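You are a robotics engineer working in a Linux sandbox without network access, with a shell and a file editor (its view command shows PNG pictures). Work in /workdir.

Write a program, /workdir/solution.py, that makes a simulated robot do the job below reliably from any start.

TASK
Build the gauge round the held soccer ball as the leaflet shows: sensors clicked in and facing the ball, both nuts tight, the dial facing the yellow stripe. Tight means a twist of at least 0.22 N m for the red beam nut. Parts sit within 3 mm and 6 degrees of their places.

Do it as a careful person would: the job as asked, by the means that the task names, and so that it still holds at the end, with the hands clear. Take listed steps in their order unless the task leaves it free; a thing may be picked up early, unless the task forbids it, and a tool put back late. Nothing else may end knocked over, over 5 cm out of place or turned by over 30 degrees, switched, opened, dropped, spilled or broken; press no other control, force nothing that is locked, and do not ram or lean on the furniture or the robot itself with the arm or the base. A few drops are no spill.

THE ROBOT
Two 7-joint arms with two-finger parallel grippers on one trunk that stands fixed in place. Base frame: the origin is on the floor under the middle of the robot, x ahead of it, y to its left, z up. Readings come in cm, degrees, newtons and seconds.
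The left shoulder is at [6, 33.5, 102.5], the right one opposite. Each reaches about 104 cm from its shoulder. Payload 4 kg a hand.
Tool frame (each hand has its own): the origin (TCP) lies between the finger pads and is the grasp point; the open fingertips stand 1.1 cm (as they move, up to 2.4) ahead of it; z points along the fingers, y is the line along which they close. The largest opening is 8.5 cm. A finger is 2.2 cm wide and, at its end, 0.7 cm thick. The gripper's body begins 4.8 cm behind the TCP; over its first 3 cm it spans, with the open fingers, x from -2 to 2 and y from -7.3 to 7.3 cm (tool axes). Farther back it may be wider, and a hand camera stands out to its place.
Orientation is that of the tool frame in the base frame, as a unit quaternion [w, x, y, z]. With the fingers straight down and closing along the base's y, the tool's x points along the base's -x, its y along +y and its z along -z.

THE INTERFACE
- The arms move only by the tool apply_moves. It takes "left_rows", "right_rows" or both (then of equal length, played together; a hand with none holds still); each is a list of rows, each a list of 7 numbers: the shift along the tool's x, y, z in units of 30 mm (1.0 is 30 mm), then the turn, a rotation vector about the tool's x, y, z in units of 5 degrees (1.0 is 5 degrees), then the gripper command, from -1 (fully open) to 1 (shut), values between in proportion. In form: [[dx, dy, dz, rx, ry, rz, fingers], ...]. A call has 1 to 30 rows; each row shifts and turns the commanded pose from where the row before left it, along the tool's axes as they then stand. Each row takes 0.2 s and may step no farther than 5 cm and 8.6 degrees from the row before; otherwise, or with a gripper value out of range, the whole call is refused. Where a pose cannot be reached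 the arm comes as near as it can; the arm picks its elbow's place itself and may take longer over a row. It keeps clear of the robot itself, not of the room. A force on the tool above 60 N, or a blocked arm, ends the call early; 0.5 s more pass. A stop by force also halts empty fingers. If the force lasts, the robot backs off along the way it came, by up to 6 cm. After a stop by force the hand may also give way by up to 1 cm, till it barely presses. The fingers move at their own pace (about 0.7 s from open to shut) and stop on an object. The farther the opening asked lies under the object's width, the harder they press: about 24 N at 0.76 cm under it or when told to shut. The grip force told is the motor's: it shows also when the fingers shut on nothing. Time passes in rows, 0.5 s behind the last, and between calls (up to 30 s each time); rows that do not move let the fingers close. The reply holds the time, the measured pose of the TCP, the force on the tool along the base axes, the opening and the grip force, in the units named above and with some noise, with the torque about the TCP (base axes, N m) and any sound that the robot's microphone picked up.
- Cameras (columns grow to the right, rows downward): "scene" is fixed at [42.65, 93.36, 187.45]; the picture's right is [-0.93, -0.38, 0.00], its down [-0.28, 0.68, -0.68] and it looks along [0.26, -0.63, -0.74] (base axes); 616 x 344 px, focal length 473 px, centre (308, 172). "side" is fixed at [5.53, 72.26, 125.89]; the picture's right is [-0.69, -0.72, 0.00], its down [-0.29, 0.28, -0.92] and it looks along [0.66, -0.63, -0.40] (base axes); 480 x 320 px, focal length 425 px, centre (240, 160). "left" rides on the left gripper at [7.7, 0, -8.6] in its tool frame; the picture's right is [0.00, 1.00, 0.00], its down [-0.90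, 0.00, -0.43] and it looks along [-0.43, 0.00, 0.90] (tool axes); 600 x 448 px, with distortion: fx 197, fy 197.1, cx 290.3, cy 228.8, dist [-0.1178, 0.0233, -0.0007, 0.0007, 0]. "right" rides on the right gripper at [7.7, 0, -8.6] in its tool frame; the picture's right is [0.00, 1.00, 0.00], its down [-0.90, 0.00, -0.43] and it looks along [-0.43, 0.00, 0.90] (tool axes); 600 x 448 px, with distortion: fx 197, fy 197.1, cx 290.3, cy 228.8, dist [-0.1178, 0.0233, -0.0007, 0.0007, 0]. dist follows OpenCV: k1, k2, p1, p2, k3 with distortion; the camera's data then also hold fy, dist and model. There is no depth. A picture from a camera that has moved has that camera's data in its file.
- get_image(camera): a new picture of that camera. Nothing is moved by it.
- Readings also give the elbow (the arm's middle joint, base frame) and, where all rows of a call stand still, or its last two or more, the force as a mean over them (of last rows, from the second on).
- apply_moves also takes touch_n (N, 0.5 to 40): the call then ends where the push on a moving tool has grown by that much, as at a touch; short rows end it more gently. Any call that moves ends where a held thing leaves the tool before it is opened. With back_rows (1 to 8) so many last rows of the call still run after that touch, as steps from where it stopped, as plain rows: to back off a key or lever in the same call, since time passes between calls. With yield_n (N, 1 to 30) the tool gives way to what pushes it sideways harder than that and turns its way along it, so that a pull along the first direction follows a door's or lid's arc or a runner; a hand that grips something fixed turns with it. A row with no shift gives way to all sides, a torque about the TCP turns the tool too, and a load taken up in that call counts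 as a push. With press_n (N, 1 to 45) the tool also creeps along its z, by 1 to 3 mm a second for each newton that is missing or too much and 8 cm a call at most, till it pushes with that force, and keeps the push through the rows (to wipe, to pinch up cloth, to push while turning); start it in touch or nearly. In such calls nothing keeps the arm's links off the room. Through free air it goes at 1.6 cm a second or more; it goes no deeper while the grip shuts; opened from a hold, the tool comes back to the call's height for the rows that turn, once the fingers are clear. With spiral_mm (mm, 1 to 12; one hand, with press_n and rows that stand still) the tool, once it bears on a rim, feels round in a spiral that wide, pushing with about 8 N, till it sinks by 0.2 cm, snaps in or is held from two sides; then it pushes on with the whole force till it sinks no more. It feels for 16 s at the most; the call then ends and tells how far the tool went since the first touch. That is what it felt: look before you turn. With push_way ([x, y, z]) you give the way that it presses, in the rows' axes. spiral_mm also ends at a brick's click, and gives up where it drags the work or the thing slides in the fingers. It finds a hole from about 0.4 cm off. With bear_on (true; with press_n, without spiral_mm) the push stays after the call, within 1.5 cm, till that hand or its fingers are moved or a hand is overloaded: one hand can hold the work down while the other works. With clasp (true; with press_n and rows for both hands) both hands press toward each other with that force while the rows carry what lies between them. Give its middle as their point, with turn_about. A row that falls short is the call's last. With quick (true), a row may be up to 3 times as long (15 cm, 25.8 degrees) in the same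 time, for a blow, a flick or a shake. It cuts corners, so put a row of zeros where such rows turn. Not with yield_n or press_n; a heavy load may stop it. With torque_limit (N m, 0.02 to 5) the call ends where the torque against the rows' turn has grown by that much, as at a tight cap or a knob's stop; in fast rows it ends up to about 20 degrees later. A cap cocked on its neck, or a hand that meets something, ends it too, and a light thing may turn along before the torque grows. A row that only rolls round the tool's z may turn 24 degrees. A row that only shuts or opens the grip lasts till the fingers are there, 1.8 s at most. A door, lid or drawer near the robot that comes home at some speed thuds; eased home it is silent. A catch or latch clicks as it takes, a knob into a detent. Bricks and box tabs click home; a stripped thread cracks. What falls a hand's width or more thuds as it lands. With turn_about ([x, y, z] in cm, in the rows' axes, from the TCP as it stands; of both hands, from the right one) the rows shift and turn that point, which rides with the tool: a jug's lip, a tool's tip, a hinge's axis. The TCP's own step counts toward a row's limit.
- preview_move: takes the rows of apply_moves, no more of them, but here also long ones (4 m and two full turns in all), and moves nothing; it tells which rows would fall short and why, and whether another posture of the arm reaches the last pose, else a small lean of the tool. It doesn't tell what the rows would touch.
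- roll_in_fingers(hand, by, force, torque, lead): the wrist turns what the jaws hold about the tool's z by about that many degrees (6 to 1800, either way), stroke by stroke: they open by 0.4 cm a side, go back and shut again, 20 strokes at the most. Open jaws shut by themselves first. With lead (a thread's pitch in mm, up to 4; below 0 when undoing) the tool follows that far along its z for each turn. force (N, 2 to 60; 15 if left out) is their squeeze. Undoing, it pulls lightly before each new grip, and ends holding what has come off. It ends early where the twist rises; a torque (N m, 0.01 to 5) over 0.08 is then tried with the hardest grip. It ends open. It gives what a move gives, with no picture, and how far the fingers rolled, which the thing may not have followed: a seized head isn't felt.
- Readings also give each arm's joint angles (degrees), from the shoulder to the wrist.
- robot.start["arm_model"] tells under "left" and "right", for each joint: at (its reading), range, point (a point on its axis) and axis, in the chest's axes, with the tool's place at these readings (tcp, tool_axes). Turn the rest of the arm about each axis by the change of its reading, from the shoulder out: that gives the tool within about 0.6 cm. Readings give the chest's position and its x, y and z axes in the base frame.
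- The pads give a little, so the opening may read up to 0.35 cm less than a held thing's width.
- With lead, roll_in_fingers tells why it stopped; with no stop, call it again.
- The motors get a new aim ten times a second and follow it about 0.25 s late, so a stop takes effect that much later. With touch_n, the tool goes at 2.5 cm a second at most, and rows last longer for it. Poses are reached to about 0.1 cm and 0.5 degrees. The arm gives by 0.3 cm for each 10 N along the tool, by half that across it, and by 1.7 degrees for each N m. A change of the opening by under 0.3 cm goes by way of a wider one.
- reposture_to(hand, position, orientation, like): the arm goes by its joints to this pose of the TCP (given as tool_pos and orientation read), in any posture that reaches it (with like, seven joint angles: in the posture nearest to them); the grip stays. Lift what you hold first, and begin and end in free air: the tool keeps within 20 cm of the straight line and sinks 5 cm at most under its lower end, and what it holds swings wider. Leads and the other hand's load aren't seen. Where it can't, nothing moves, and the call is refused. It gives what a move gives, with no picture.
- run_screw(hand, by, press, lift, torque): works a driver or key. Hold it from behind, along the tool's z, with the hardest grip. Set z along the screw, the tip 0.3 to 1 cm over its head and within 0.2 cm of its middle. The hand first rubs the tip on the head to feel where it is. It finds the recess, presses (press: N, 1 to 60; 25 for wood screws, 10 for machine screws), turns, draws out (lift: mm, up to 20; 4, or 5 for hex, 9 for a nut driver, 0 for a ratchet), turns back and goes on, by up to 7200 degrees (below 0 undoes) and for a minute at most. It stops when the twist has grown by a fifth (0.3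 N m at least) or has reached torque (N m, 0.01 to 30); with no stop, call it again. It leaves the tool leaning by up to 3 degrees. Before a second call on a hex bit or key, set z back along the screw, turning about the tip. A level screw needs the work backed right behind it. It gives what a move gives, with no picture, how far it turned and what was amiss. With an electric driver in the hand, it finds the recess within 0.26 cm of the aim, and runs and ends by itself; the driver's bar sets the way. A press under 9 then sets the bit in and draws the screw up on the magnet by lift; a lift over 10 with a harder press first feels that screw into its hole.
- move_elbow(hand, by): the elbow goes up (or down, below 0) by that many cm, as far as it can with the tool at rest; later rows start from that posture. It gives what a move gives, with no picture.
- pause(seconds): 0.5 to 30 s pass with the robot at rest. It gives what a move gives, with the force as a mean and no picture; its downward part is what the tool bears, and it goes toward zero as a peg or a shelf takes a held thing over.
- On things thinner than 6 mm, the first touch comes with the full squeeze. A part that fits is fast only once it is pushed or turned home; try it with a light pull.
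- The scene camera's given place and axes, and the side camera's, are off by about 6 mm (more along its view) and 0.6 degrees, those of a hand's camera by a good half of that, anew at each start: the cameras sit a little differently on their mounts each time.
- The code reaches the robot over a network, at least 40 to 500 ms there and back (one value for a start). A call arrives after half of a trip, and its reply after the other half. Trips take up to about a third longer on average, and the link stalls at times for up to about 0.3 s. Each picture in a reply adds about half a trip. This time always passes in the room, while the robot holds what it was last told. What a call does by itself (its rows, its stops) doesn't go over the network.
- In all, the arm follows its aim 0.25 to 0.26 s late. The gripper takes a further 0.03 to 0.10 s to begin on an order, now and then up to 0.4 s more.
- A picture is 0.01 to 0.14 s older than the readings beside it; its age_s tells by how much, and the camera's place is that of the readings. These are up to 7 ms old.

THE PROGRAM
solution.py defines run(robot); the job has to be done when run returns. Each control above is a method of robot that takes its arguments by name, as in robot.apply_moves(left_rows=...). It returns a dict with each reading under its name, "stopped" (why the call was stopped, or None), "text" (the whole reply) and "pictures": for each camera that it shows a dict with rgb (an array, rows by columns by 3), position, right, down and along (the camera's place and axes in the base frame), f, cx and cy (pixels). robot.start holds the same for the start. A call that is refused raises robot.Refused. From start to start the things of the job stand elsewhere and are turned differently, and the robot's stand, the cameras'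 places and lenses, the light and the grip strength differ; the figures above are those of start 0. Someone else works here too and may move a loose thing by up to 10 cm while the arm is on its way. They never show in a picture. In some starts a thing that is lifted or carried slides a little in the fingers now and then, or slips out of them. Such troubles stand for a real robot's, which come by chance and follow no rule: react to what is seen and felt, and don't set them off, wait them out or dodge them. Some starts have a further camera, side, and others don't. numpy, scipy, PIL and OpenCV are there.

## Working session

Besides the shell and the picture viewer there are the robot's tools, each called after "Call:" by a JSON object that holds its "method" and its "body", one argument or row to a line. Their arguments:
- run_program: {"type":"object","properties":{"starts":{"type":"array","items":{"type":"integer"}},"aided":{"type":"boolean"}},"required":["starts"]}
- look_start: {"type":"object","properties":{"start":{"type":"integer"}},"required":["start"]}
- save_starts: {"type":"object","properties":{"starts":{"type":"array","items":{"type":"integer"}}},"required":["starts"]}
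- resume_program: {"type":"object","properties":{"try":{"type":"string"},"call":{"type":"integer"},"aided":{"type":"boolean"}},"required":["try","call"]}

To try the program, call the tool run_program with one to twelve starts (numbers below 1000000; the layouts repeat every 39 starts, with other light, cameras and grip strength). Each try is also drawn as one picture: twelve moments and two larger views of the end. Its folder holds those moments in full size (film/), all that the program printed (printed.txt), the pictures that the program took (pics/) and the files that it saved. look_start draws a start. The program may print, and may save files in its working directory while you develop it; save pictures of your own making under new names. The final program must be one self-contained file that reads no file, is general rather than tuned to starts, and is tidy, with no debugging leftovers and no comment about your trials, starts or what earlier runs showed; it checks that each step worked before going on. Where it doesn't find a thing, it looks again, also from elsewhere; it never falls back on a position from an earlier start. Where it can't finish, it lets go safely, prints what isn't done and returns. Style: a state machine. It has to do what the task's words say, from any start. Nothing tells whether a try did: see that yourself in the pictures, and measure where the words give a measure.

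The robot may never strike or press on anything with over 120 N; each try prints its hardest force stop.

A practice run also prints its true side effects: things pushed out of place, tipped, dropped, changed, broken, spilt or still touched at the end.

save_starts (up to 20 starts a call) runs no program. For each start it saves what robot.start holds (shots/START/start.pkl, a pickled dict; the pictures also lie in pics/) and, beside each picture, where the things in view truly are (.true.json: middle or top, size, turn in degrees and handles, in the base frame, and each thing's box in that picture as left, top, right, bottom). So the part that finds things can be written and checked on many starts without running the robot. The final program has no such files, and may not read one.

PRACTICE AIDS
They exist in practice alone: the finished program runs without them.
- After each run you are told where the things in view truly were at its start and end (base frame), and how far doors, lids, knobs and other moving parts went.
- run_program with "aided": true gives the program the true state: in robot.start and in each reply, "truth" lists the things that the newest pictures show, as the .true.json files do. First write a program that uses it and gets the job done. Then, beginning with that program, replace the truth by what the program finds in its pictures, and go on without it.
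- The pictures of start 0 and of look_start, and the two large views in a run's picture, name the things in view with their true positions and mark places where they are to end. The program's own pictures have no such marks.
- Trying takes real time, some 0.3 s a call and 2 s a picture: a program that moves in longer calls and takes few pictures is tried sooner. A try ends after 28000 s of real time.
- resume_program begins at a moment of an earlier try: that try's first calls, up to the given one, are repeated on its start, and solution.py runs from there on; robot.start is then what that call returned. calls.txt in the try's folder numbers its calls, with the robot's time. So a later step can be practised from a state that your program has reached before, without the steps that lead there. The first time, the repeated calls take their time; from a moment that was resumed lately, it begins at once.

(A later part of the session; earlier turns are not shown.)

```bash
cd /workdir; cat src/d_motion.py src/e_grips.py
```

```text
# --------------------------------------------------------------------------- keeping clear

BENCH_TOP = 74.0
BENCH_FRONT, BENCH_BACK, BENCH_RIGHT, BENCH_LEFT = 51.0, 96.0, -70.0, 50.0
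FURNITURE = [
    box(BENCH_FRONT, 130, BENCH_RIGHT, 150, 0, BENCH_TOP),
    box(-50, 130, BENCH_RIGHT - 30, BENCH_RIGHT, 0, 250),                   # the wall
    box(BENCH_FRONT, 130, BENCH_LEFT + 3, 150, 0, BENCH_TOP + 6),           # the next table and its things
    (shift(105.5, 25, 86) @ turn(y=30), np.array([1.5, 22, 16]), False),    # the leaflet
    box(-20, 16, -45, 45, 0, 92),                                           # the robot's trunk
]
ROOMY = 3.0     # gaps are told up to this size


class Room:
    """Everything that a moving arm has to keep clear of: boxes, cylinders and balls."""

    def __init__(self, boxes, balls):
        self.solids = [Solids([solid]) for solid in boxes]
        self.bounds = np.array([(pose[:3, 3], np.abs(pose[:3, :3]) @ half) for pose, half, _ in boxes])
        self.balls = np.reshape(balls, (-1, 4))

    def gaps(self, middles, radii):
        """For each set of balls, given as (sets, balls, 3), the smallest gap to anything."""
        points = middles.reshape(-1, 3)
        sizes = np.broadcast_to(radii, middles.shape[:2]).ravel()
        gaps = np.full(len(points), ROOMY)
        if not len(points):
            return gaps
        columns, span = np.ascontiguousarray(points.T), sizes + ROOMY
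        low, high = (columns - span).min(1), (columns + span).max(1)

        def near(middle, half):
            if (middle + half < low).any() or (middle - half > high).any():
                return ()
            close = np.flatnonzero(np.abs(columns[1] - middle[1]) < half[1] + span)
            for axis in (2, 0):
                close = close[np.abs(columns[axis, close] - middle[axis]) < half[axis] + span[close]]
            return close

        for solid, (middle, half) in zip(self.solids, self.bounds):
            close = near(middle, half)
            if len(close):
                gaps[close] = np.minimum(gaps[close], solid.distances(points[close])[0] - sizes[close])
        for ball in self.balls:
            close = near(ball[:3], np.full(3, ball[3]))
            if len(close):
                distances = np.linalg.norm(points[close] - ball[:3], axis=1)
                gaps[close] = np.minimum(gaps[close], distances - ball[3] - sizes[close])
        return gaps.reshape(middles.shape[:2]).min(1)

    def tool_gaps(self, tools, balls):
        return self.gaps(carry(tools, balls[:, :3]), balls[:, 3])


# --------------------------------------------------------------------------- an arm's joints

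LINK_RADIUS = 7.0
SWIVELS = np.radians([0, -15, 15, -30, 30, -45, 45, -62, 62, -80, 80])


def cross_matrix(axis):
    return np.cross(np.eye(3), axis)


def zyz_angles(rotations, sign):
    return np.stack([np.arctan2(sign * rotations[..., 1, 2], sign * rotations[..., 0, 2]),
                     sign * np.arccos(np.clip(rotations[..., 2, 2], -1, 1)),
                     np.arctan2(sign * rotations[..., 2, 1], -sign * rotations[..., 2, 0])], -1)


class Chain:
    """One arm's kinematics. Postures are rows of seven joint angles."""

    def __init__(self, start, hand):
        model = start["arm_model"][hand]
        chest, tool = shift(*start["chest position"]), shift(*model["tcp"])
        chest[:3, :3], tool[:3, :3] = np.transpose(start["chest axes"]), np.transpose(model["tool_axes"])
        self.given, self.limits = np.array(model["at"]), np.array(model["range"])
        self.points = carry(chest, np.array(model["point"]))
        self.axes = unit(np.array(model["axis"]) @ chest[:3, :3].T)
        self.crosses = [cross_matrix(axis) for axis in self.axes]
        self.tool = chest @ tool
        tool, points, axes = (value[0] for value in self.forward(np.zeros((1, 7))))
        self.shoulder = np.r_[points[0, :2], points[1, 2]]
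        self.upper, self.fore, self.hand = np.diff([points[1, 2], points[3, 2], points[5, 2], tool[2, 3]])
        self.signs, self.upright_tool = np.sign(axes[:, 1] + axes[:, 2]), np.round(tool[:3, :3])

    def forward(self, postures):
        """The tool's pose, and a point on each joint's axis and its direction."""
        angles = np.radians(postures - self.given)[..., None, None]
        pose = np.tile(np.eye(4), (len(postures), 1, 1))
        step, points, axes = pose.copy(), [], []
        for i, (point, axis, cross) in enumerate(zip(self.points, self.axes, self.crosses)):
            points.append(pose[:, :3, :3] @ point + pose[:, :3, 3])
            axes.append(pose[:, :3, :3] @ axis)
            step[:, :3, :3] = np.eye(3) + np.sin(angles[:, i]) * cross + (1 - np.cos(angles[:, i])) * (cross @ cross)
            step[:, :3, 3] = point - step[:, :3, :3] @ point
            pose = pose @ step
        return pose @ self.tool, np.stack(points, 1), np.stack(axes, 1)

    def links(self, points):
        """Middles of balls along the upper arm and the forearm."""
        shoulder, elbow, wrist = points[:, 1:2], points[:, 3:4], points[:, 5:6]
        return np.concatenate([shoulder + (elbow - shoulder) * np.linspace(0.5, 1, 4)[:, None],
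                               elbow + (wrist - elbow) * np.linspace(0.2, 1, 5)[:, None]], 1)

    def strain(self, postures):
        """How awkward postures are: near a joint's stop, or with the elbow or the wrist straight."""
        play = np.minimum(postures - self.limits[:, 0], self.limits[:, 1] - postures)
        strain = (ramp(play, 25, 0) ** 2).sum(-1) + ramp(postures[..., 3], 40, 10) ** 2
        strain += 0.3 * ramp(np.abs(postures[..., 5]), 25, 0)
        return np.where((play.min(-1) > 3) & (postures[..., 3] > 12), strain, np.inf)

    def rough_postures(self, tools):
        """For each tool pose, postures with the elbow swung to several sides, and their strain."""
        line = tools[:, :3, 3] - self.hand * tools[:, :3, 2] - self.shoulder
        length = np.linalg.norm(line, axis=1)[:, None, None]
        way = unit(line)[:, None]
        bend = np.arccos(np.clip((length ** 2 - self.upper ** 2 - self.fore ** 2) / (2 * self.upper * self.fore), -1, 1))
        lift = np.arctan2(self.fore * np.sin(bend), self.upper + self.fore * np.cos(bend))
        up = unit(UP - way[..., 2:] * way)
        out = np.cos(SWIVELS)[:, None] * up + np.sin(SWIVELS)[:, None] * np.cross(up, way)
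        hinge = np.cross(out, way)

        def link_axes(angle):
            along = np.cos(angle) * way + np.sin(angle) * out
            return np.stack([np.cross(hinge, along), hinge, along], -1)

        upper = link_axes(lift)
        wrist = np.swapaxes(link_axes(lift - bend), -1, -2) @ (tools[:, None, :3, :3] @ self.upright_tool.T)
        arm = np.concatenate([zyz_angles(upper, 1), np.broadcast_to(bend, hinge[..., :1].shape)], -1)
        postures = np.concatenate([np.concatenate([arm, zyz_angles(wrist, sign)], -1) for sign in (1, -1)], 1)
        postures = np.degrees(postures * self.signs)
        elbows = self.shoulder + self.upper * upper[..., 2]
        swung = 0.5 * SWIVELS ** 2 + 2 * ramp(elbows[..., 1], BENCH_RIGHT + 20, BENCH_RIGHT + 8)
        return postures, self.strain(postures) + np.tile(swung, 2)

    def follow(self, postures, tool, rounds=3):
        """The postures after the least change that brings the tool to a pose, and whether it does."""
        for count in range(rounds + 1):
            now, points, axes = self.forward(postures)
            twist = np.cross(now[:, :3, :3], tool[..., :3, :3], axis=-2).sum(-1) / 2
            miss = np.c_[tool[..., :3, 3] - now[:, :3, 3], 30 * twist]
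            if count == rounds:
                return postures, np.abs(miss).max(1) < 0.15
            slopes = np.concatenate([np.cross(axes, now[:, None, :3, 3] - points), 30 * axes], 2)
            pull = np.linalg.solve(np.swapaxes(slopes, 1, 2) @ slopes + 0.5 * np.eye(6), miss[..., None])
            postures = postures + np.clip(np.degrees(slopes @ pull)[..., 0], -20, 20)

    def trace(self, postures, tools, room=None):
        """Follows a row of tool poses: the postures at each, and the worst strain on the way."""
        trail, worst = [], np.zeros(len(postures))
        for tool in tools:
            postures, reached = self.follow(postures, tool, 3 if trail else 5)
            worst = np.maximum(worst, np.where(reached, self.strain(postures), np.inf))
            trail.append(postures)
            if not np.isfinite(worst).any():
                return np.array(trail), worst
        if room is not None:
            links = self.links(self.forward(np.concatenate(trail))[1])
            gaps = room.gaps(links, LINK_RADIUS).reshape(len(trail), -1).min(0)
            worst += np.where(gaps > 0, 0.5 * ramp(gaps, ROOMY, 0), np.inf)
        return np.array(trail), worst


def along(tools, spacing=3.0):
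    """The poses of a path with corners at the given poses, filled in at even steps."""
    filled = [tools[0]]
    for a, b in zip(tools, tools[1:]):
        distance, angle = apart(a, b)
        count = max(1, math.ceil(max(distance, angle / 4) / spacing))
        filled += [between(a, b, (i + 1) / count) for i in range(count)]
    return np.array(filled)


def drop_risk(places):
    """How bad it would be to lose a load at these places: high up, off the bench or out of reach."""
    x, height = places[..., 0], np.maximum(places[..., 2] - BENCH_TOP - 5, 0)
    spread = 4 + 0.35 * height
    return height / 6 + 8 * ramp(x - spread, BENCH_FRONT, BENCH_FRONT - 8) + 8 * ramp(x + spread, BENCH_BACK, BENCH_BACK + 8)


def fewer(balls, slack=0.9):
    """The largest balls, without those that stand out little from them."""
    kept = balls[:0]
    for ball in balls[np.argsort(-balls[:, 3])]:
        if (np.linalg.norm(kept[:, :3] - ball[:3], axis=1) + ball[3] > kept[:, 3] + slack + 0.8).all():
            kept = np.r_[kept, [ball]]
    return kept


class Way:
    """Paths of a tool between two poses, straight from corner to corner.

    A corner is a place and how far the turn has got, counted as 1 cm for each TURN_RATE degrees.
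    """

    TURN_RATE = 3.0

    def __init__(self, chain, room, balls, start, goal, loaded=False, long_turn=False):
        self.chain, self.room, self.balls, self.loaded = chain, room, balls, loaded
        self.poses = np.array([start, goal])
        spin = rotation_vector(inverse(start) @ goal)
        self.axis, angle = unit(spin), np.linalg.norm(spin) - 360 * long_turn
        self.ends = np.array([[*start[:3, 3], 0], [*goal[:3, 3], angle / self.TURN_RATE]])

    def sample(self, corners, count):
        """For each set of corners: points at even steps, their tool poses and the path's length."""
        ends = np.broadcast_to(self.ends, (len(corners), 2, 4))
        corners = np.concatenate([ends[:, :1], corners, ends[:, 1:]], 1)
        legs = np.diff(corners, axis=1)
        lengths = np.linalg.norm(legs, axis=2) + 1e-6
        marks = lengths.sum(1)[:, None] * np.linspace(0, 1, count)
        done = np.clip((marks[:, :, None] - (lengths.cumsum(1) - lengths)[:, None]) / lengths[:, None], 0, 1)
        points = corners[:, :1] + done @ legs
        turns = Rotation.from_rotvec(np.outer(points[..., 3], self.axis * self.TURN_RATE), degrees=True)
        tools = np.tile(np.eye(4), (len(turns), 1, 1))
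        tools[:, :3, :3], tools[:, :3, 3] = self.poses[0, :3, :3] @ turns.as_matrix(), points.reshape(-1, 4)[:, :3]
        return points, tools, lengths.sum(1)

    def shortfall(self, points, tools, balls, wanted):
        """The gaps on the way, and how far they fall under what is wanted; less is, near the ends."""
        gaps = self.room.tool_gaps(tools, balls).reshape(points.shape[:2])
        away = np.linalg.norm(points[:, :, None] - self.ends, axis=3)
        least = (np.minimum(gaps[0, [0, -1]], wanted) - 0.15 + away * wanted / 14).min(2)
        return gaps, np.maximum(np.minimum(least, wanted) - gaps, 0)

    def costs(self, corners, balls):
        points, tools, lengths = self.sample(corners, 30)
        short = self.shortfall(points, tools, balls, ROOMY)[1]
        reach = np.linalg.norm(tools[:, :3, 3] - self.chain.hand * tools[:, :3, 2] - self.chain.shoulder, axis=1)
        longest = max(self.chain.upper + self.chain.fore - 4, reach[0], reach[29])
        short += (np.maximum(reach - longest, 0) + np.maximum(38 - reach, 0)).reshape(short.shape) / 2
        risk = drop_risk(points) if self.loaded else 0
        return lengths * (1 + risk + 12 * short).mean(1) + 40 * short.max(1) ** 2 * (1 + 2 * self.loaded)

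    def best_corners(self, rounds=12, count=90):
        """Corners improved by trial, from coarse to fine; the best come first."""
        balls = fewer(self.balls)
        corners = np.linspace(*self.ends, 5)[None, 1:4]
        if not self.loaded and self.costs(corners, balls)[0] < 1.05 * np.linalg.norm(self.ends[1] - self.ends[0]) + 1:
            return corners
        shares = np.sort(DICE.random((3 * count, 3, 4)) ** DICE.choice([0.3, 1, 3], (3 * count, 1, 4)), 1)
        chances = self.ends[0] + shares * (self.ends[1] - self.ends[0])
        chances += (DICE.normal([-7, 0, 5, 0], [9, 5, 9, 0], (3 * count, 1, 4)) * DICE.random((3 * count, 3, 1)) ** 0.3)
        corners = np.concatenate([corners, chances])
        for size in np.geomspace(9, 1.5, rounds):
            best = corners[np.argsort(self.costs(corners, balls))[:10]]
            steps = DICE.normal(0, size, (count, 3, 4)) * (DICE.random((count, 3, 4)) < 0.3)
            corners = np.concatenate([best, best[DICE.integers(10, size=count)] + steps])
        return best

    def rows(self):
        """The tool's poses row by row, slower where things are near; None if no way is clear."""
        for corners in self.best_corners()[:4, None]:
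            length = self.sample(corners, 2)[2][0]
            points, tools, _ = self.sample(corners, 3 + int(length / 0.5))
            gaps, short = self.shortfall(points, tools, self.balls, 1.0)
            if not short.any():
                steps = np.abs(np.diff(points[0], axis=0))
                steps = np.maximum(np.linalg.norm(steps[:, :3], axis=1), steps[:, 3] * self.TURN_RATE / 1.6)
                clock = np.cumsum(steps / np.clip(0.8 + gaps[0, 1:], 1, 2.6 if self.loaded else 3.8))
                return tools[1:][np.diff(np.floor(clock), append=np.inf) > 0]
        return None


def ways(chain, room, balls, start, goal, postures, onward=(), loaded=False):
    """Clear paths that an arm can follow from some of its postures, and then through onward.

    Gives each path's rows and the strain for each posture. The turn may go either way round.
    """
    for long_turn in (False, True)[:1 + (apart(start, goal)[1] > 70)]:
        way = Way(chain, room, balls, start, goal, loaded, long_turn)
        straight = way.sample(way.ends[None, :1], 3 + int(np.linalg.norm(way.ends[1] - way.ends[0]) / 3))[1]
        if np.isfinite(chain.trace(postures, [*straight, *onward])[1]).any() or not long_turn:
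            rows = way.rows()
            if rows is not None:
                yield rows, chain.trace(postures, [*rows, *onward], room)[1]


# --------------------------------------------------------------------------- ways to hold a part

def patch(x0, x1, z0, z1):
    """Sample points on the face that a pad may press on."""
    xs, zs = (np.linspace(a + 0.1, b - 0.1, max(4, round((b - a) / 0.2))) for a, b in ((x0, x1), (z0, z1)))
    return np.array(list(itertools.product(xs, zs)))


def bargains(costs, drawbacks):
    """Those choices that are clearly cheaper than all with a smaller drawback."""
    chosen, least = set(), np.inf
    for i in np.lexsort((costs, np.round(drawbacks / 0.08))):
        if costs[i] < least - 0.07:
            chosen.add(i)
            least = costs[i]
    return chosen


def grips_across(frame, width, face, step=10):
    """Tool poses that close along the frame's y on a face in its x-z plane, each with a cost.

    A grip is the cheaper the wider its contact and the nearer that lies to the face's middle.
    Dearer ones are kept where they reach less far in or less far down.
    """
    middle, size = face.mean(0), np.ptp(face, axis=0) / 2 + 0.1
    depths, offsets = np.array(list(itertools.product(np.geomspace(0.7, 3.7, 16), np.arange(-1.6, 1.7, 0.2)))).T
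    grips = []
    for angle in range(0, 360, step):
        axes = turn(y=angle)
        side, ahead = ((face - middle) @ axes[::2, :3:2][:2]).T
        tips = ahead.min() + depths
        touched = (np.abs(side - offsets[:, None]) < 1.0) & (ahead < tips[:, None] - 0.15)
        share = touched / np.maximum(touched.sum(1, keepdims=True), 1)
        centre = share @ face
        spread = np.sqrt(np.maximum(share @ (face ** 2).sum(1) - (centre ** 2).sum(1), 1e-3))
        costs = 0.8 / spread + np.abs(centre - middle) / size @ [1.2, 0.2] + 0.1 * np.abs(offsets)
        costs[costs > 3.2] = np.inf
        drop = -tips * axes[2, 2] - offsets * axes[2, 0]
        for i in bargains(costs, depths) | bargains(costs, drop):
            tool = frame @ shift(middle[0], 0, middle[1]) @ axes @ shift(offsets[i], 0, tips[i] - fingertip(width))
            grips += [(tool @ flip, width, costs[i]) for flip in spins(180)]
    return grips


class Kind:
    """What there is to know about one sort of part.

    alike are the poses that map it onto itself, rests those in which it can lie on a bench at
    height 0, and entry is how far it slides down into its seat.
    """

    def __init__(self, name, shape, colour, faces, alike, rests, entry):
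        self.name, self.shape, self.colour, self.entry = name, shape, colour, entry
        self.coarse = np.random.default_rng(0).permutation(len(shape.points))[:160]
        self.alike = np.array(alike)
        self.balls = shape.balls()
        self.middle = np.average(self.balls[:, :3], 0, self.balls[:, 3] ** 3)
        self.faces = faces
        self.rests = [self.laid(rest) for rest in rests]

    def laid(self, pose):
        """The pose moved so that the part's middle is over the origin and it touches height 0."""
        lowest = min((pose @ frame)[2, 3] - sum(self.extents(pose @ frame, half, is_round))
                     for frame, half, is_round in self.shape.boxes)
        return shift(*-carry(pose, self.middle)[:2], -lowest) @ pose

    @staticmethod
    def extents(pose, half, is_round):
        drop = np.abs(pose[2, :3]) * half
        return (math.hypot(*drop[:2]), drop[2]) if is_round else drop

    def grips(self):
        """Tool poses in the part's axes, their widths and their costs."""
        grips = [grip for face in self.faces for grip in grips_across(*face)]
        tools, widths, costs = (np.array(column) for column in zip(*grips))
        itself, clear = Room(self.shape.boxes, []), np.zeros(len(grips), bool)
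        for width in set(widths):
            clear[widths == width] = itself.tool_gaps(tools[widths == width], gripper_balls(width + 1)) > 0.25
        return tools[clear], widths[clear], costs[clear]


AS_BUILT, ON_SIDE, ON_BACK, ON_FRONT, ON_HEAD = np.eye(4), turn(x=90), turn(y=-90), turn(y=90), turn(x=180)
ACROSS_X, ACROSS_Y = turn(z=90), np.eye(4)

POST = Kind("post", post_shape(), "grey", [(ACROSS_Y, 3.0, patch(-1.5, 1.5, z - 2, z + 2)) for z in (12, 14)],
            spins(90), [ON_SIDE], SOCKET_HEIGHT + 1.5)
SPACER = Kind("spacer", spacer_shape(), "blue", [(ACROSS_Y, 4.0, patch(-2, 2, 0, 6))],
              spins(90), [AS_BUILT, ON_SIDE], POST_LENGTH + STUD_LENGTH - SOCKET_HEIGHT)
CARRIER = Kind("carrier", carrier_shape(), "orange", [(ACROSS_Y, 4.4, patch(-2.2, 2.2, 0, 2.6))],
               [AS_BUILT], [AS_BUILT, ON_HEAD, ON_SIDE, ON_SIDE @ turn(x=180), ON_BACK],
               POST_LENGTH + STUD_LENGTH - SOCKET_HEIGHT - SPACER_HEIGHT)
SENSOR = Kind("sensor", sensor_shape(), "black",
              [(ACROSS_X, 2.4, patch(-0.9, 0.9, 0, 3.2), 5), (ACROSS_Y, 1.8, patch(-1.2, 1.2, 0, 3.2))],
              [AS_BUILT], [ON_SIDE, ON_SIDE @ turn(z=180), ON_BACK, ON_FRONT, ON_HEAD], PEG_LENGTH)
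BEAM = Kind("beam", beam_shape(), "grey", [(ACROSS_Y, 3.0, patch(-2, 2, 0, 1.6))],
            spins(180), [AS_BUILT], STUD_LENGTH)
NUT = Kind("nut", nut_shape(), "red", [(ACROSS_Y, 3.4, patch(-0.5, 0.5, 0, 1.8))],
           spins(15), [AS_BUILT, ON_SIDE], STUD_LENGTH - BEAM_THICKNESS)
BUSH = Kind("bush", bush_shape(), "yellow", [(ACROSS_Y, 2.6, patch(-0.5, 0.5, -0.2, 1.0))],
            spins(15), [AS_BUILT, ON_HEAD, turn(x=70)], BUSH_SHANK)
DIAL = Kind("dial", dial_shape(), "black and white",
            [(ACROSS_Y, 5.6, patch(-1, 1, DIAL_MIDDLE - 0.6, DIAL_MIDDLE + 0.6)),
             (ACROSS_X, 2.0, patch(-1.8, 1.8, DIAL_MIDDLE - 1.8, DIAL_MIDDLE + 1.8))],
            [AS_BUILT], [ON_BACK, ON_FRONT], DIAL_STEM)


# --------------------------------------------------------------------------- planning a move

STAND_OFF = 8.0         # how far the open hand stands back from a part
HOVER = 1.5             # how high a part is held over where it enters its seat
LEAST_GAP = 0.1
SLACKS = (0.9, 0.5, 0.2)


class Site:
    """Poses at which a part may be taken or left, and how far it must rise from them to be free.

    stroke is how far the hand must be able to turn it clockwise there.
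    """

    def __init__(self, poses, rise, room, stroke=0):
        self.poses, self.rise, self.room, self.stroke = np.reshape(poses, (-1, 4, 4)), rise, room, stroke


class Stance:
    """How one arm holds a part at a site, and how its hand comes and goes.

    The open hand moves between tool and back, the loaded one between tool and top.
    """

    def __init__(self, site, part, grip, opening, way, cost):
        self.site, self.part, self.grip, self.opening, self.cost = site, part, grip, opening, cost
        self.tool = part @ grip
        self.back = shift(*way * STAND_OFF) @ self.tool
        self.top = raised(self.tool, site.rise)
        self.postures = None

    def path(self, loaded):
        """The tool's poses here, when the hand comes loaded or empty."""
        turned = [self.part @ turn(z=-angle) @ self.grip for angle in range(15, self.site.stroke + 1, 15)]
        return along([self.top, self.tool, *turned, *turned[::-1], self.tool, self.back] if loaded
                     else [self.back, self.tool, self.top], 4)

    def settle(self, chain, loaded):
        """Finds the postures in which the arm can arrive, easiest first; tells whether there are any."""
        path = self.path(loaded)
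        postures, strains = (value[0] for value in chain.rough_postures(path[:1]))
        fair = np.isfinite(strains)
        if fair.any():
            trail, worst = chain.trace(postures[fair], path, self.site.room)
            total = worst + strains[fair]
            order = np.argsort(total)[:np.isfinite(total).sum()]
            if len(order):
                self.postures, self.last_postures, self.strain = trail[0, order], trail[-1, order], worst[order[0]]
        return self.postures is not None


def tight(gaps):
    return np.where(gaps > LEAST_GAP, 1.2 * ramp(gaps, 0.8, 0) ** 2 + 0.2 * ramp(gaps, ROOMY, 0), np.inf)


class Options:
    """The cost of each wanted grip of a part, for each of its like poses, at one site with one arm."""

    def __init__(self, kind, site, chain, wanted=None):
        self.kind, self.site = kind, site
        self.grips, widths, _ = kind.grips
        self.parts = (site.poses[:, None] @ kind.alike).reshape(-1, 4, 4)
        self.costs = np.full((len(self.grips), len(self.parts)), np.inf)
        self.openings, self.ways = np.zeros(self.costs.shape), np.zeros(self.costs.shape + (3,))
        wanted = np.ones(len(widths), bool) if wanted is None else wanted
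        for width in set(widths[wanted]):
            rows, columns = np.nonzero(np.outer(wanted & (widths == width), np.ones(len(self.parts), bool)))
            self.rate(rows, columns, width, chain)
        self.costs = np.max([np.roll(self.costs, steps, 1) for steps in range(site.stroke // 15 + 1)], 0)

    def rate(self, rows, columns, width, chain):
        room, rise = self.site.room, self.site.rise
        tools, costs = self.parts[columns] @ self.grips[rows], np.zeros(len(rows))

        def keep(more):
            nonlocal rows, columns, tools, costs
            fair = np.isfinite(more)
            rows, columns, tools, costs = rows[fair], columns[fair], tools[fair], (costs + more)[fair]
            return fair

        wrists = tools[:, :3, 3] - chain.hand * tools[:, :3, 2]
        reach = np.linalg.norm(wrists - chain.shoulder, axis=1)
        keep(np.where((reach < chain.upper + chain.fore) & (wrists[:, 2] > BENCH_TOP), 0, np.inf))
        for height in (rise, 0):
            keep(chain.rough_postures(raised(tools, height))[1].min(1, initial=np.inf) / 2)
        shut, gaps = gripper_balls(width), np.full(len(tools), ROOMY)
        for height in np.linspace(0, rise, 2 + int(rise / 2.5)):
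            gaps = np.minimum(gaps, room.tool_gaps(raised(tools, height), shut))
            gaps = gaps[keep(np.where(gaps > LEAST_GAP, 0, np.inf))]
        best, openings, ways = np.full(len(tools), np.inf), np.zeros(len(tools)), np.zeros((len(tools), 3))
        for slack, upward in itertools.product(SLACKS, (0, 1, 8)):
            penalty = 0.25 / slack + 0.03 * min(upward, 3)
            opening, way = min(width + 2 * slack, WIDEST), unit(upward * UP - tools[:, :3, 2])
            trying = np.flatnonzero(best > tight(gaps) + penalty)
            least = gaps[trying]
            for distance in (0, 1.2, 2.5, 4, 6, STAND_OFF):
                moved = tools[trying]
                moved[:, :3, 3] += distance * way[trying]
                least = np.minimum(least, room.tool_gaps(moved, gripper_balls(opening)))
                better = tight(least) + penalty < best[trying]
                trying, least = trying[better], least[better]
            best[trying], openings[trying], ways[trying] = tight(least) + penalty, opening, way[trying]
        self.costs[rows, columns], self.openings[rows, columns], self.ways[rows, columns] = costs + best, openings, ways

    @property
    def least(self):
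        return self.costs.min(1)

    def cheapest_grips(self, count):
        """The cheapest grips, at most two for each way of pointing the tool."""
        totals, wanted = self.kind.grips[2] + self.least, np.zeros(len(self.grips), bool)
        for row in np.argsort(totals)[:np.isfinite(totals).sum()]:
            same = np.abs(self.grips[wanted, :3, :3] - self.grips[row, :3, :3]).max((1, 2)) < 0.01
            wanted[row] = same.sum() < 2 and wanted.sum() < count
        return wanted

    def by_pose(self):
        """For each of the site's poses, the cost of each grip there."""
        return self.costs.reshape(len(self.grips), len(self.site.poses), -1).min(2).T

    def stances(self, row, most=3):
        for column in np.argsort(self.costs[row])[:most]:
            if np.isfinite(self.costs[row, column]):
                yield Stance(self.site, self.parts[column], self.grips[row], self.openings[row, column],
                             self.ways[row, column], self.costs[row, column])


class Move:
    """One arm takes a part with one grip from one stance to another."""

    def __init__(self, arm, part, width, take, leave, cost):
        self.arm, self.part, self.width, self.take, self.leave, self.cost = arm, part, width, take, leave, cost
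        self.rows = self.postures = self.strain = None

    @property
    def path(self):
        return [*self.take.path(False), *self.rows, *self.leave.path(True)]

    def route(self):
        """Finds the way between the stances and the postures to begin in; tells whether there is one."""
        take, leave = self.take, self.leave
        balls = loaded_balls(self.width, self.part.kind, inverse(take.grip))
        for rows, strains in ways(self.arm.chain, take.site.room, balls, take.top, leave.top,
                                  take.last_postures, leave.path(True), loaded=True):
            strains = strains + 0.02 * np.arange(len(strains))
            if strains.min() < max(take.strain, leave.strain) + 1.0:
                order = np.argsort(strains)[:(strains < strains.min() + 0.5).sum()]
                self.rows, self.postures, self.strain = rows, take.postures[order], strains.min()
                return True
        return False


def loaded_balls(opening, kind, held):
    """The hand and the part in it as balls in tool axes."""
    return np.r_[gripper_balls(round(opening, 1)), np.c_[carry(held, kind.balls[:, :3]), kind.balls[:, 3]]]


def moves_between(arm, part, source, target, tries=14):
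    """The cheapest moves between the Options at two sites."""
    grips, widths, grip_costs = part.kind.grips
    totals, moves = grip_costs + source.least + target.least, []
    for _ in range(tries):
        row = totals.argmin()
        if not np.isfinite(totals[row]) or len({id(move.take) for move in moves}) >= 4:
            break
        totals[np.abs(grips[:, :3, :3] - grips[row, :3, :3]).max((1, 2)) < 0.01] = np.inf
        takes = [stance for stance in source.stances(row) if stance.settle(arm.chain, False)]
        leaves = [stance for stance in target.stances(row) if takes and stance.settle(arm.chain, True)]
        for take, leave in itertools.product(takes, leaves):
            turning = apart(take.top, leave.top)[1]
            cost = grip_costs[row] + take.cost + leave.cost + (take.strain + leave.strain) / 2 + turning / 200
            moves.append(Move(arm, part, widths[row], take, leave, cost))
    return moves
```

```bash
cd /workdir; cat src/g_arm.py src/h_job.py
```

```text
# --------------------------------------------------------------------------- driving an arm

GATES = {hand: [(40, 32 * sign, 112), (48, 28 * sign, 122), (38, 15 * sign, 118)]     # places in free air
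         for hand, sign in (("left", 1), ("right", -1))}


class Setback(Exception):
    """A step did not go as planned; the job takes stock and tries again."""


class Arm:
    """One arm with its gripper and camera. aimed is the pose that the arm was last sent to."""

    def __init__(self, robot, hand, readings):
        self.robot, self.hand, self.readings = robot, hand, readings
        self.chain = Chain(robot.start, hand)
        self.lens = Lens(robot.start["pictures"][hand], self.tool)
        self.aimed, self.fingers, self.reply = self.tool, -1.0, ""
        self.load = self.held = None    # the Part in the fingers, and its pose in tool axes

    def reading(self, name):
        return np.array(self.readings[f"{self.hand}_{name}"], float)

    @property
    def tool(self):
        w, x, y, z = self.reading("orientation")
        pose = shift(*self.reading("tool_pos"))
        pose[:3, :3] = Rotation.from_quat([x, y, z, w]).as_matrix()
        return pose

    @property
    def posture(self):
        return self.reading("joint angles")

    @property
    def opening(self):
        return min(float(self.reading("gripper_width")), WIDEST)

    def balls(self):
        """The hand and its load as balls in tool axes."""
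        if self.load is None:
            return gripper_balls(round(self.opening, 1))
        return loaded_balls(self.opening, self.load.kind, self.held)

    def bulk(self):
        """The whole arm as a few large balls in the base frame."""
        links = self.chain.links(self.chain.forward(self.posture[None])[1])[0]
        hand = np.array([[0, 0, -2, 8.5], [3, 0, -12, 9.5], [0, 0, -22, 6]])
        return np.r_[np.c_[links, np.full(len(links), LINK_RADIUS)], np.c_[carry(self.tool, hand[:, :3]), hand[:, 3]]]

    def call(self, control, **arguments):
        """Runs one control; tells why it stopped, or None."""
        reply = getattr(self.robot, control)(**arguments)
        self.readings.update(reply)
        self.reply = reply["text"]
        LOG.call(self, control, arguments, reply)  # dev
        return reply["stopped"]

    def look(self):
        reply = self.robot.get_image(camera=self.hand)
        LOG.picture(self, reply["pictures"][self.hand], reply)  # dev
        return View(reply["pictures"][self.hand], self.lens, self.opening)

    def play(self, tools, **guards):
        """Sends the tool through poses, one row for each."""
        for first in range(0, len(tools), 30):
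            path = [self.aimed, *tools[first:first + 30]]
            steps = [inverse(a) @ b for a, b in zip(path, path[1:])]
            rows = [[*(step[:3, 3] / 3).tolist(), *(rotation_vector(step) / 5).tolist(), self.fingers] for step in steps]
            stopped = self.call("apply_moves", **{f"{self.hand}_rows": rows}, **guards)
            if stopped or guards.keys() & {"press_n", "yield_n"}:
                self.aimed = self.tool
                return stopped
            self.aimed = path[-1]
        return None

    def glide(self, *tools, step=2.0, **guards):
        """Moves the tool in straight lines through poses."""
        return self.play(along([self.aimed, *tools], step)[1:], **guards)

    def fly(self, tools):
        """Plays poses through free air, where nothing should stop the arm."""
        stopped = self.play(tools)
        if stopped:
            raise Setback(stopped)
        distance, angle = apart(self.aimed, self.tool)
        self.aimed = between(self.aimed, self.tool, 0.3 if distance < 0.3 and angle < 1 else 1)
        if distance > 1.5 or angle > 5:
            raise Setback(f"the {self.hand} arm fell short")

    def glide_freely(self, *tools, step=2.0):
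        self.fly(along([self.aimed, *tools], step)[1:])

    def open_to(self, opening):
        self.fingers = float(np.clip(1 - 2 * opening / WIDEST, -1, 1))
        return self.play([self.aimed])

    def down(self):
        """Straight down, in tool axes."""
        return (-self.aimed[2, :3]).tolist()

    def try_way(self, goal, room, onward=(), most_strain=np.inf):
        """Goes to a tool pose if the arm can follow a clear way there and then onward."""
        for rows, strains in ways(self.chain, room, self.balls(), self.aimed, goal, self.posture[None], onward,
                                  self.load is not None):
            if strains[0] < most_strain:
                DEV.predict(self, rows)  # dev
                self.fly(rows)
                DEV.compare(self)  # dev
                return True
        return False

    def swing(self, posture, cuts=3):
        """Goes straight in the joints to a posture; in shorter pieces if the arm refuses."""
        tool = self.chain.forward(posture[None])[0][0]
        x, y, z, w = Rotation.from_matrix(tool[:3, :3]).as_quat().tolist()
        try:
            stopped = self.call("reposture_to", hand=self.hand, position=tool[:3, 3].tolist(),
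                                orientation=[w, x, y, z], like=posture.tolist())
        except self.robot.Refused:
            LOG("  refused", posture)  # dev
            if not cuts:
                raise
            self.swing((self.posture + posture) / 2, cuts - 1)
            self.swing(posture, cuts - 1)
            return
        self.aimed = self.tool
        if stopped:
            raise Setback(stopped)

    def go_round(self, goal, postures, room):
        """Draws back into free air, changes posture there and comes to the goal in one of the postures."""
        for gate in GATES[self.hand]:
            before, after = self.aimed.copy(), goal.copy()
            before[:3, 3] = after[:3, 3] = gate
            rows = Way(self.chain, room, self.balls(), after, goal).rows()
            if rows is None:
                continue
            trail, strains = self.chain.trace(postures, [*rows[::-1], after], room)
            if not np.isfinite(strains).any():
                continue
            if not any(self.try_way(pose, room) for pose in (before, shift(*gate) @ aim(0, 20))):
                continue
            costs = strains + 0.05 * np.arange(len(strains)) + np.abs(trail[-1] - self.posture).max(1) / 300
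            for posture in trail[-1, np.argsort(costs)[:np.isfinite(costs).sum()]]:
                tools, points, _ = self.chain.forward(np.linspace(self.posture, posture, 30))
                if min(room.tool_gaps(tools, self.balls()).min(), room.gaps(self.chain.links(points), LINK_RADIUS).min()) > 2:
                    self.swing(posture)
                    DEV.predict(self, rows)  # dev
                    self.fly([after, *rows])
                    DEV.compare(self)  # dev
                    return
        raise Setback(f"the {self.hand} arm finds no way to its next place")

    def go(self, goal, room, onward=(), postures=None, strain=0.7):
        """Goes to a tool pose, in a posture in which it can go onward, as those given can."""
        distance, angle = apart(self.aimed, goal)
        if distance < 0.3 and angle < 1 and not len(onward):
            return
        if self.try_way(goal, room, onward, strain + 0.6):
            return
        if postures is None:
            postures, strains = (value[0] for value in self.chain.rough_postures(goal[None]))
            postures = self.chain.follow(postures[np.argsort(strains)[:8]], goal, 5)[0]
        self.go_round(goal, postures, room)


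# --------------------------------------------------------------------------- the job

HANDS = ("left", "right")
OVERVIEWS = {"left": shift(55, 25, 105) @ aim(0, 20), "right": shift(55, -45, 105) @ aim(0, 20)}
PARKING = {"left": shift(42, 38, 108) @ aim(0, 25), "right": shift(42, -45, 108) @ aim(0, 25)}
LIFT = 5.0              # how high a part is lifted straight off the bench
NUT_TORQUE = 0.38       # N m
MOST_SETBACKS = 6       # for one step


class Part:
    """One of the gauge's parts; its pose is None while it is not known."""

    def __init__(self, kind):
        self.kind, self.pose, self.built = kind, None, False
        self.views = []     # those that show it where it now is


class Step:
    """One part to be built in; seat is its place in the base's axes."""

    def __init__(self, name, kind, seat):
        self.name, self.kind, self.seat = name, kind, seat
        self.part, self.setbacks = None, 0


def leaflet():
    """The steps in the leaflet's order."""
    def pair(kind, height, reach=POST_REACH):
        return [Step(f"{side} {kind.name}", kind, shift(0, sign * reach, height) @ turn(z=-90 * sign))
                for side, sign in (("right", -1), ("left", 1))]

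    carriers, beam_top = SOCKET_HEIGHT + SPACER_HEIGHT, POST_LENGTH + BEAM_THICKNESS
    return [*pair(POST, 0), *pair(SPACER, SOCKET_HEIGHT), *pair(CARRIER, carriers),
            *pair(SENSOR, carriers + CARRIER_HEIGHT, POST_REACH - SENSOR_REACH),
            Step("beam", BEAM, shift(z=POST_LENGTH) @ turn(z=90)), *pair(NUT, beam_top),
            Step("bush", BUSH, shift(z=beam_top)), Step("dial", DIAL, shift(z=beam_top + FLANGE_HEIGHT))]


class Job:
    """A state machine: each state is a method that returns the next state, or None at the end."""

    def __init__(self, robot):
        self.robot, readings = robot, dict(robot.start)
        self.arms = {hand: Arm(robot, hand, readings) for hand in HANDS}
        self.steps = leaflet()
        self.parts = [Part(step.kind) for step in self.steps]
        self.base = self.block = None
        self.step = self.part = self.arm = self.move = None
        self.final = False      # whether the move under way ends in the part's seat

    def run(self):
        state = self.survey
        state = DEV.begin(self, state)  # dev
        while state:
            try:
                DEV.enter(self, state)  # dev
                state = state()
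            except (Setback, self.robot.Refused) as trouble:
                print(f"{self.step.name if self.step else 'survey'}: {trouble}")
                LOG("SETBACK", trouble)  # dev
                state = self.recover

    # ----------------------------------------------------------------------- what is where

    @property
    def ball(self):
        return carry(self.base, np.array([0, 0, BALL_HEIGHT]))

    @property
    def seat(self):
        return self.base @ self.step.seat

    def things(self, without=None):
        """The boxes of all that is known on the bench."""
        boxes = [] if self.base is None else placed(self.base, BASE.boxes)
        boxes += [] if self.block is None else placed(self.block, BLOCK.boxes)
        for part in self.parts:
            if part.pose is not None and part is not without:
                boxes += placed(part.pose, part.kind.shape.boxes)
        return boxes

    def room(self, arm=None, without=None):
        """What there is to keep clear of; with an arm named, the other arm too."""
        boxes, balls = FURNITURE + self.things(without), []
        if self.base is None:
            boxes = boxes + [box(BENCH_FRONT + 8, BENCH_BACK, -30, 10, BENCH_TOP, BENCH_TOP + 28)]
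        else:
            balls.append([*self.ball, BALL_RADIUS])
        for other in self.arms.values():
            if arm not in (None, other):
                balls += list(other.bulk())
        return Room(boxes, balls)

    def search(self, views, part):
        return Search(views, part.kind, self.things(part), self.ball)

    def look_from(self, hand, tool):
        arm = self.arms[hand]
        arm.go(tool, self.room(arm))
        return arm.look()

    def park(self, arm):
        arm.go(PARKING[arm.hand], self.room(arm))

    # ----------------------------------------------------------------------- states

    def survey(self):
        """Finds the base, and with it how the two hand cameras really sit."""
        views = {hand: [View(self.robot.start["pictures"][hand], arm.lens, WIDEST)] for hand, arm in self.arms.items()}
        for hand, arm in self.arms.items():
            views[hand].append(self.look_from(hand, OVERVIEWS[hand]))
            arm.lens.wood = wood_tint(views[hand][1:])
        views["right"].append(self.look_from("right", shift(48, -14, 98) @ aim(10, 30)))
        self.base = find_stripe(views["left"] + views["right"])
        if self.base is None:
            raise Setback("the yellow stripe is not to be seen")
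        level = shift(*self.base[:3, 3])
        for hand, sign in (("right", -1), ("left", 1)):
            for x, y, z, yaw, pitch in ((-18, 12, 13, -15, 40), (-2, 28, 17, -80, 35)):
                views[hand].append(self.look_from(hand, level @ shift(x, sign * y, z) @ aim(sign * yaw, pitch)))
        self.calibrate(views)
        return self.take_stock

    def calibrate(self, views):
        place, sightings = Freedom(np.zeros(6), np.zeros(3)).mover(self.base), []
        for first, hand in zip((6, 12), HANDS):
            def mount(values, first=first, given=self.arms[hand].lens.given):
                return given @ nudge(values[first:first + 6])
            sightings += [Sighting(view, BASE, place, ball=self.ball, mount=mount) for view in views[hand]]
            sightings += [PadSighting(view, mount) for view in views[hand][1:]]
        fit = Fit(sightings, [1, 1, 0.05, 0.02, 0.02, 2] + [0.3, 0.3, 0.3, 0.4, 0.4, 0.4] * 2,
                  reaches=(7, 6, 5, 4, 3, 2, 2, 1.5))
        LOG("calib", fit.values, fit.doubt, fit.support, six(place(fit.values)))  # dev
        if fit.support < 0.5:
            raise Setback("the base does not fit its pictures")
        self.base = place(fit.values)
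        for sighting in sightings:
            sighting.view.lens.mount = sighting.mount(fit.values)

    def take_stock(self):
        DEV.fill(self)  # dev
        return self.next_step

    def next_step(self):
        self.step = next((step for step in self.steps if step.part is None), None)
        return self.plan if self.step else self.finish

    def target(self, part):
        kind, room = part.kind, self.room(without=part)
        return Site(self.seat, kind.entry + HOVER, room, 105 if kind is NUT else 0)

    def plan(self):
        """Chooses the part, the arm and the grip; a part is set down between where none will do."""
        loose = [part for part in self.parts if part.kind is self.step.kind and not part.built]
        for self.final, finder in ((True, self.direct_moves), (False, self.detours)):
            moves = sorted((move for part in loose for move in finder(part)), key=lambda move: move.cost)
            self.move = next((move for move in moves[:10] if move.route()), None)
            if self.move:
                self.part, self.arm = self.move.part, self.move.arm
                LOG("plan", self.final, moves.index(self.move), self.arm.hand, self.move.cost, self.move.strain, desc(self.move.take.tool), self.move.take.opening, "->", desc(self.move.leave.tool), self.move.leave.opening)  # dev
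                return self.approach
        raise Setback("no way to take it to its place")

    def direct_moves(self, part):
        moves, site = [], self.target(part)
        for arm in self.arms.values():
            target = Options(part.kind, site, arm.chain)
            source = Options(part.kind, Site(part.pose, LIFT, site.room), arm.chain, np.isfinite(target.least))
            moves += moves_between(arm, part, source, target)
        for move in moves:
            move.cost += apart(part.pose, self.seat)[0] / 25
        return moves

    def free_places(self, part):
        """Poses in which a part could be set down."""
        kind = part.kind
        yaws = spins(30)[:max(1, 12 // len(kind.alike))]
        poses = np.array([shift(x, y, BENCH_TOP) @ yaw @ kind.rests[0] for yaw in yaws
                          for x, y in itertools.product((58, 62, 68), range(-54, 40, 7))])
        poses = poses[on_bench(carry(poses, kind.balls[:, :3]), 2).all(1)]
        things = Room(self.things(part), [*self.ball, BALL_RADIUS])
        return poses[things.tool_gaps(poses, kind.balls) > 1.5]

    def detours(self, part):
        """Moves to a place from which another grip or the other arm can take the part to its seat."""
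        kind, target = part.kind, self.target(part)
        source, stop = Site(part.pose, LIFT, target.room), Site(self.free_places(part), LIFT, target.room)
        legs = {}
        for (hand, arm), site in itertools.product(self.arms.items(), (source, target)):
            there = Options(kind, site, arm.chain)
            wanted = there.cheapest_grips(14)
            legs[hand, site] = there, (Options(kind, stop, arm.chain, wanted).by_pose() + there.least + kind.grips[2]).min(1)
        places = stop.poses[:, :3, 3]
        way = np.linalg.norm(places - part.pose[:3, 3], axis=1) + np.linalg.norm(places - self.seat[:3, 3], axis=1)
        totals = [(legs[first, source][1][i] + legs[second, target][1][i] + way[i] / 40, first, second, i)
                  for first, second in itertools.product(HANDS, HANDS) for i in range(len(places))]
        for cost, first, second, i in sorted(totals)[:8]:
            both = []
            for hand, site in ((first, source), (second, target)):
                arm, there = self.arms[hand], legs[hand, site][0]
                here = Options(kind, Site(stop.poses[i], LIFT, stop.room), arm.chain, there.cheapest_grips(14))
                both.append(moves_between(arm, part, *((there, here) if site is source else (here, there))))
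            if both[0] and any(move.route() for move in sorted(both[1], key=lambda move: move.cost)[:3]):
                for move in both[0]:
                    move.cost += min(onward.cost for onward in both[1]) + way[i] / 40
                return both[0]
        return []

    def approach(self):
        """Brings the open hand before the part and looks at it closely."""
        arm, part, take = self.arm, self.part, self.move.take
        for other in self.arms.values():
            if other is not arm:
                self.park(other)
        arm.open_to(take.opening)
        arm.go(take.back, self.room(arm), self.move.path, self.move.postures, self.move.strain)
        self.check_place(take.part, "approach")
        return self.pick

    def check_place(self, pose, name):
        part, view = self.part, self.arm.look()
        match = self.search([view], part).near(pose, lying(part.kind))
        DEV.match(name, match, pose, part.kind)  # dev
        if not match.sure:
            raise Setback("it is not where it was")
        part.views.append(view)
        match = self.search(part.views[-3:], part).fit(match.pose, lying(part.kind))
        DEV.match(name + "+", match, pose, part.kind)  # dev
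        part.pose = match.pose

    def pick(self):
        arm, part, take = self.arm, self.part, self.move.take
        tool = part.pose @ take.grip
        arm.glide_freely(tool @ inverse(take.tool) @ take.back, between(tool, tool @ inverse(take.tool) @ take.back, 0.7))
        if arm.glide(tool, touch_n=6):
            raise Setback("the fingers met something on their way to it")
        self.check_place(part.pose, "between")
        before = arm.tool
        arm.open_to(0)
        if abs(arm.opening - self.move.width + 0.1) > 0.35:
            raise Setback("the fingers did not close on it")
        arm.load, arm.held, part.pose, part.views = part, inverse(before) @ part.pose, None, []
        arm.held[1, 3] -= carry(arm.held, part.kind.middle)[1] - carry(inverse(take.grip), part.kind.middle)[1]
        return self.bring

    def check_hold(self):
        """Looks how the part sits in the fingers."""
        arm = self.arm
        if abs(arm.opening - self.move.width + 0.1) > 0.35:
            raise Setback("it has left the fingers")
        view = arm.look()
        freedom = Freedom([0.3, 0.03, 0.3, 0.3, 4, 0.3], inverse(arm.held)[:3, 3], view.tool)
        match = self.search([view], self.part).near(view.tool @ arm.held, freedom)
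        DEV.match("hold", match, view.tool @ arm.held, self.part.kind, view.tool)  # dev
        if match.sure:
            arm.held = inverse(view.tool) @ match.pose

    def bring(self):
        arm = self.arm
        arm.fly([*along([arm.aimed, raised(arm.aimed, LIFT - 1), self.move.take.top], 1.3)[1:], *self.move.rows])
        self.check_hold()
        return self.put

    def put(self):
        arm, leave = self.arm, self.move.leave

        def tool_at(height):
            return raised(leave.part, height) @ inverse(arm.held)

        def height():
            return (arm.tool @ arm.held)[2, 3] - leave.part[2, 3]

        slack = 2.0 if self.part.kind is POST else 0.3 if self.final else 1.0
        arm.glide_freely(tool_at(leave.site.rise))
        for _ in range(3):
            arm.glide(tool_at(-slack), step=1.0, touch_n=6)
            LOG("height", height())  # dev
            if 0.3 < height() < slack and self.final:
                arm.play([arm.aimed] * 8, press_n=14, push_way=arm.down())
            if height() < slack:
                return self.release
            arm.play([arm.aimed] * 3, press_n=12, spiral_mm=4, push_way=arm.down())
            LOG("height", height())  # dev
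        raise Setback("it does not go into its place")

    def release(self):
        arm, part, leave = self.arm, self.part, self.move.leave
        tool = arm.tool
        arm.open_to(leave.opening)
        part.pose, arm.load = leave.part, None
        arm.glide_freely(shift(*(leave.back - leave.tool)[:3, 3]) @ tool)
        return self.inspect

    def inspect(self):
        part, view = self.part, self.arm.look()
        freedom = Freedom([0.2, 0.2, 0.2, 1, 1, 2], part.kind.middle) if self.final else lying(part.kind)
        match = self.search([view], part).near(part.pose, freedom)
        DEV.match("inspect", match, part.pose, part.kind)  # dev
        if self.final:
            part.built, self.step.part = True, part
        else:
            part.pose, part.views = match.pose, [view]
        return self.next_step

    def recover(self):
        return None

    def finish(self):
        return None


def run(robot):
    Job(robot).run()
```

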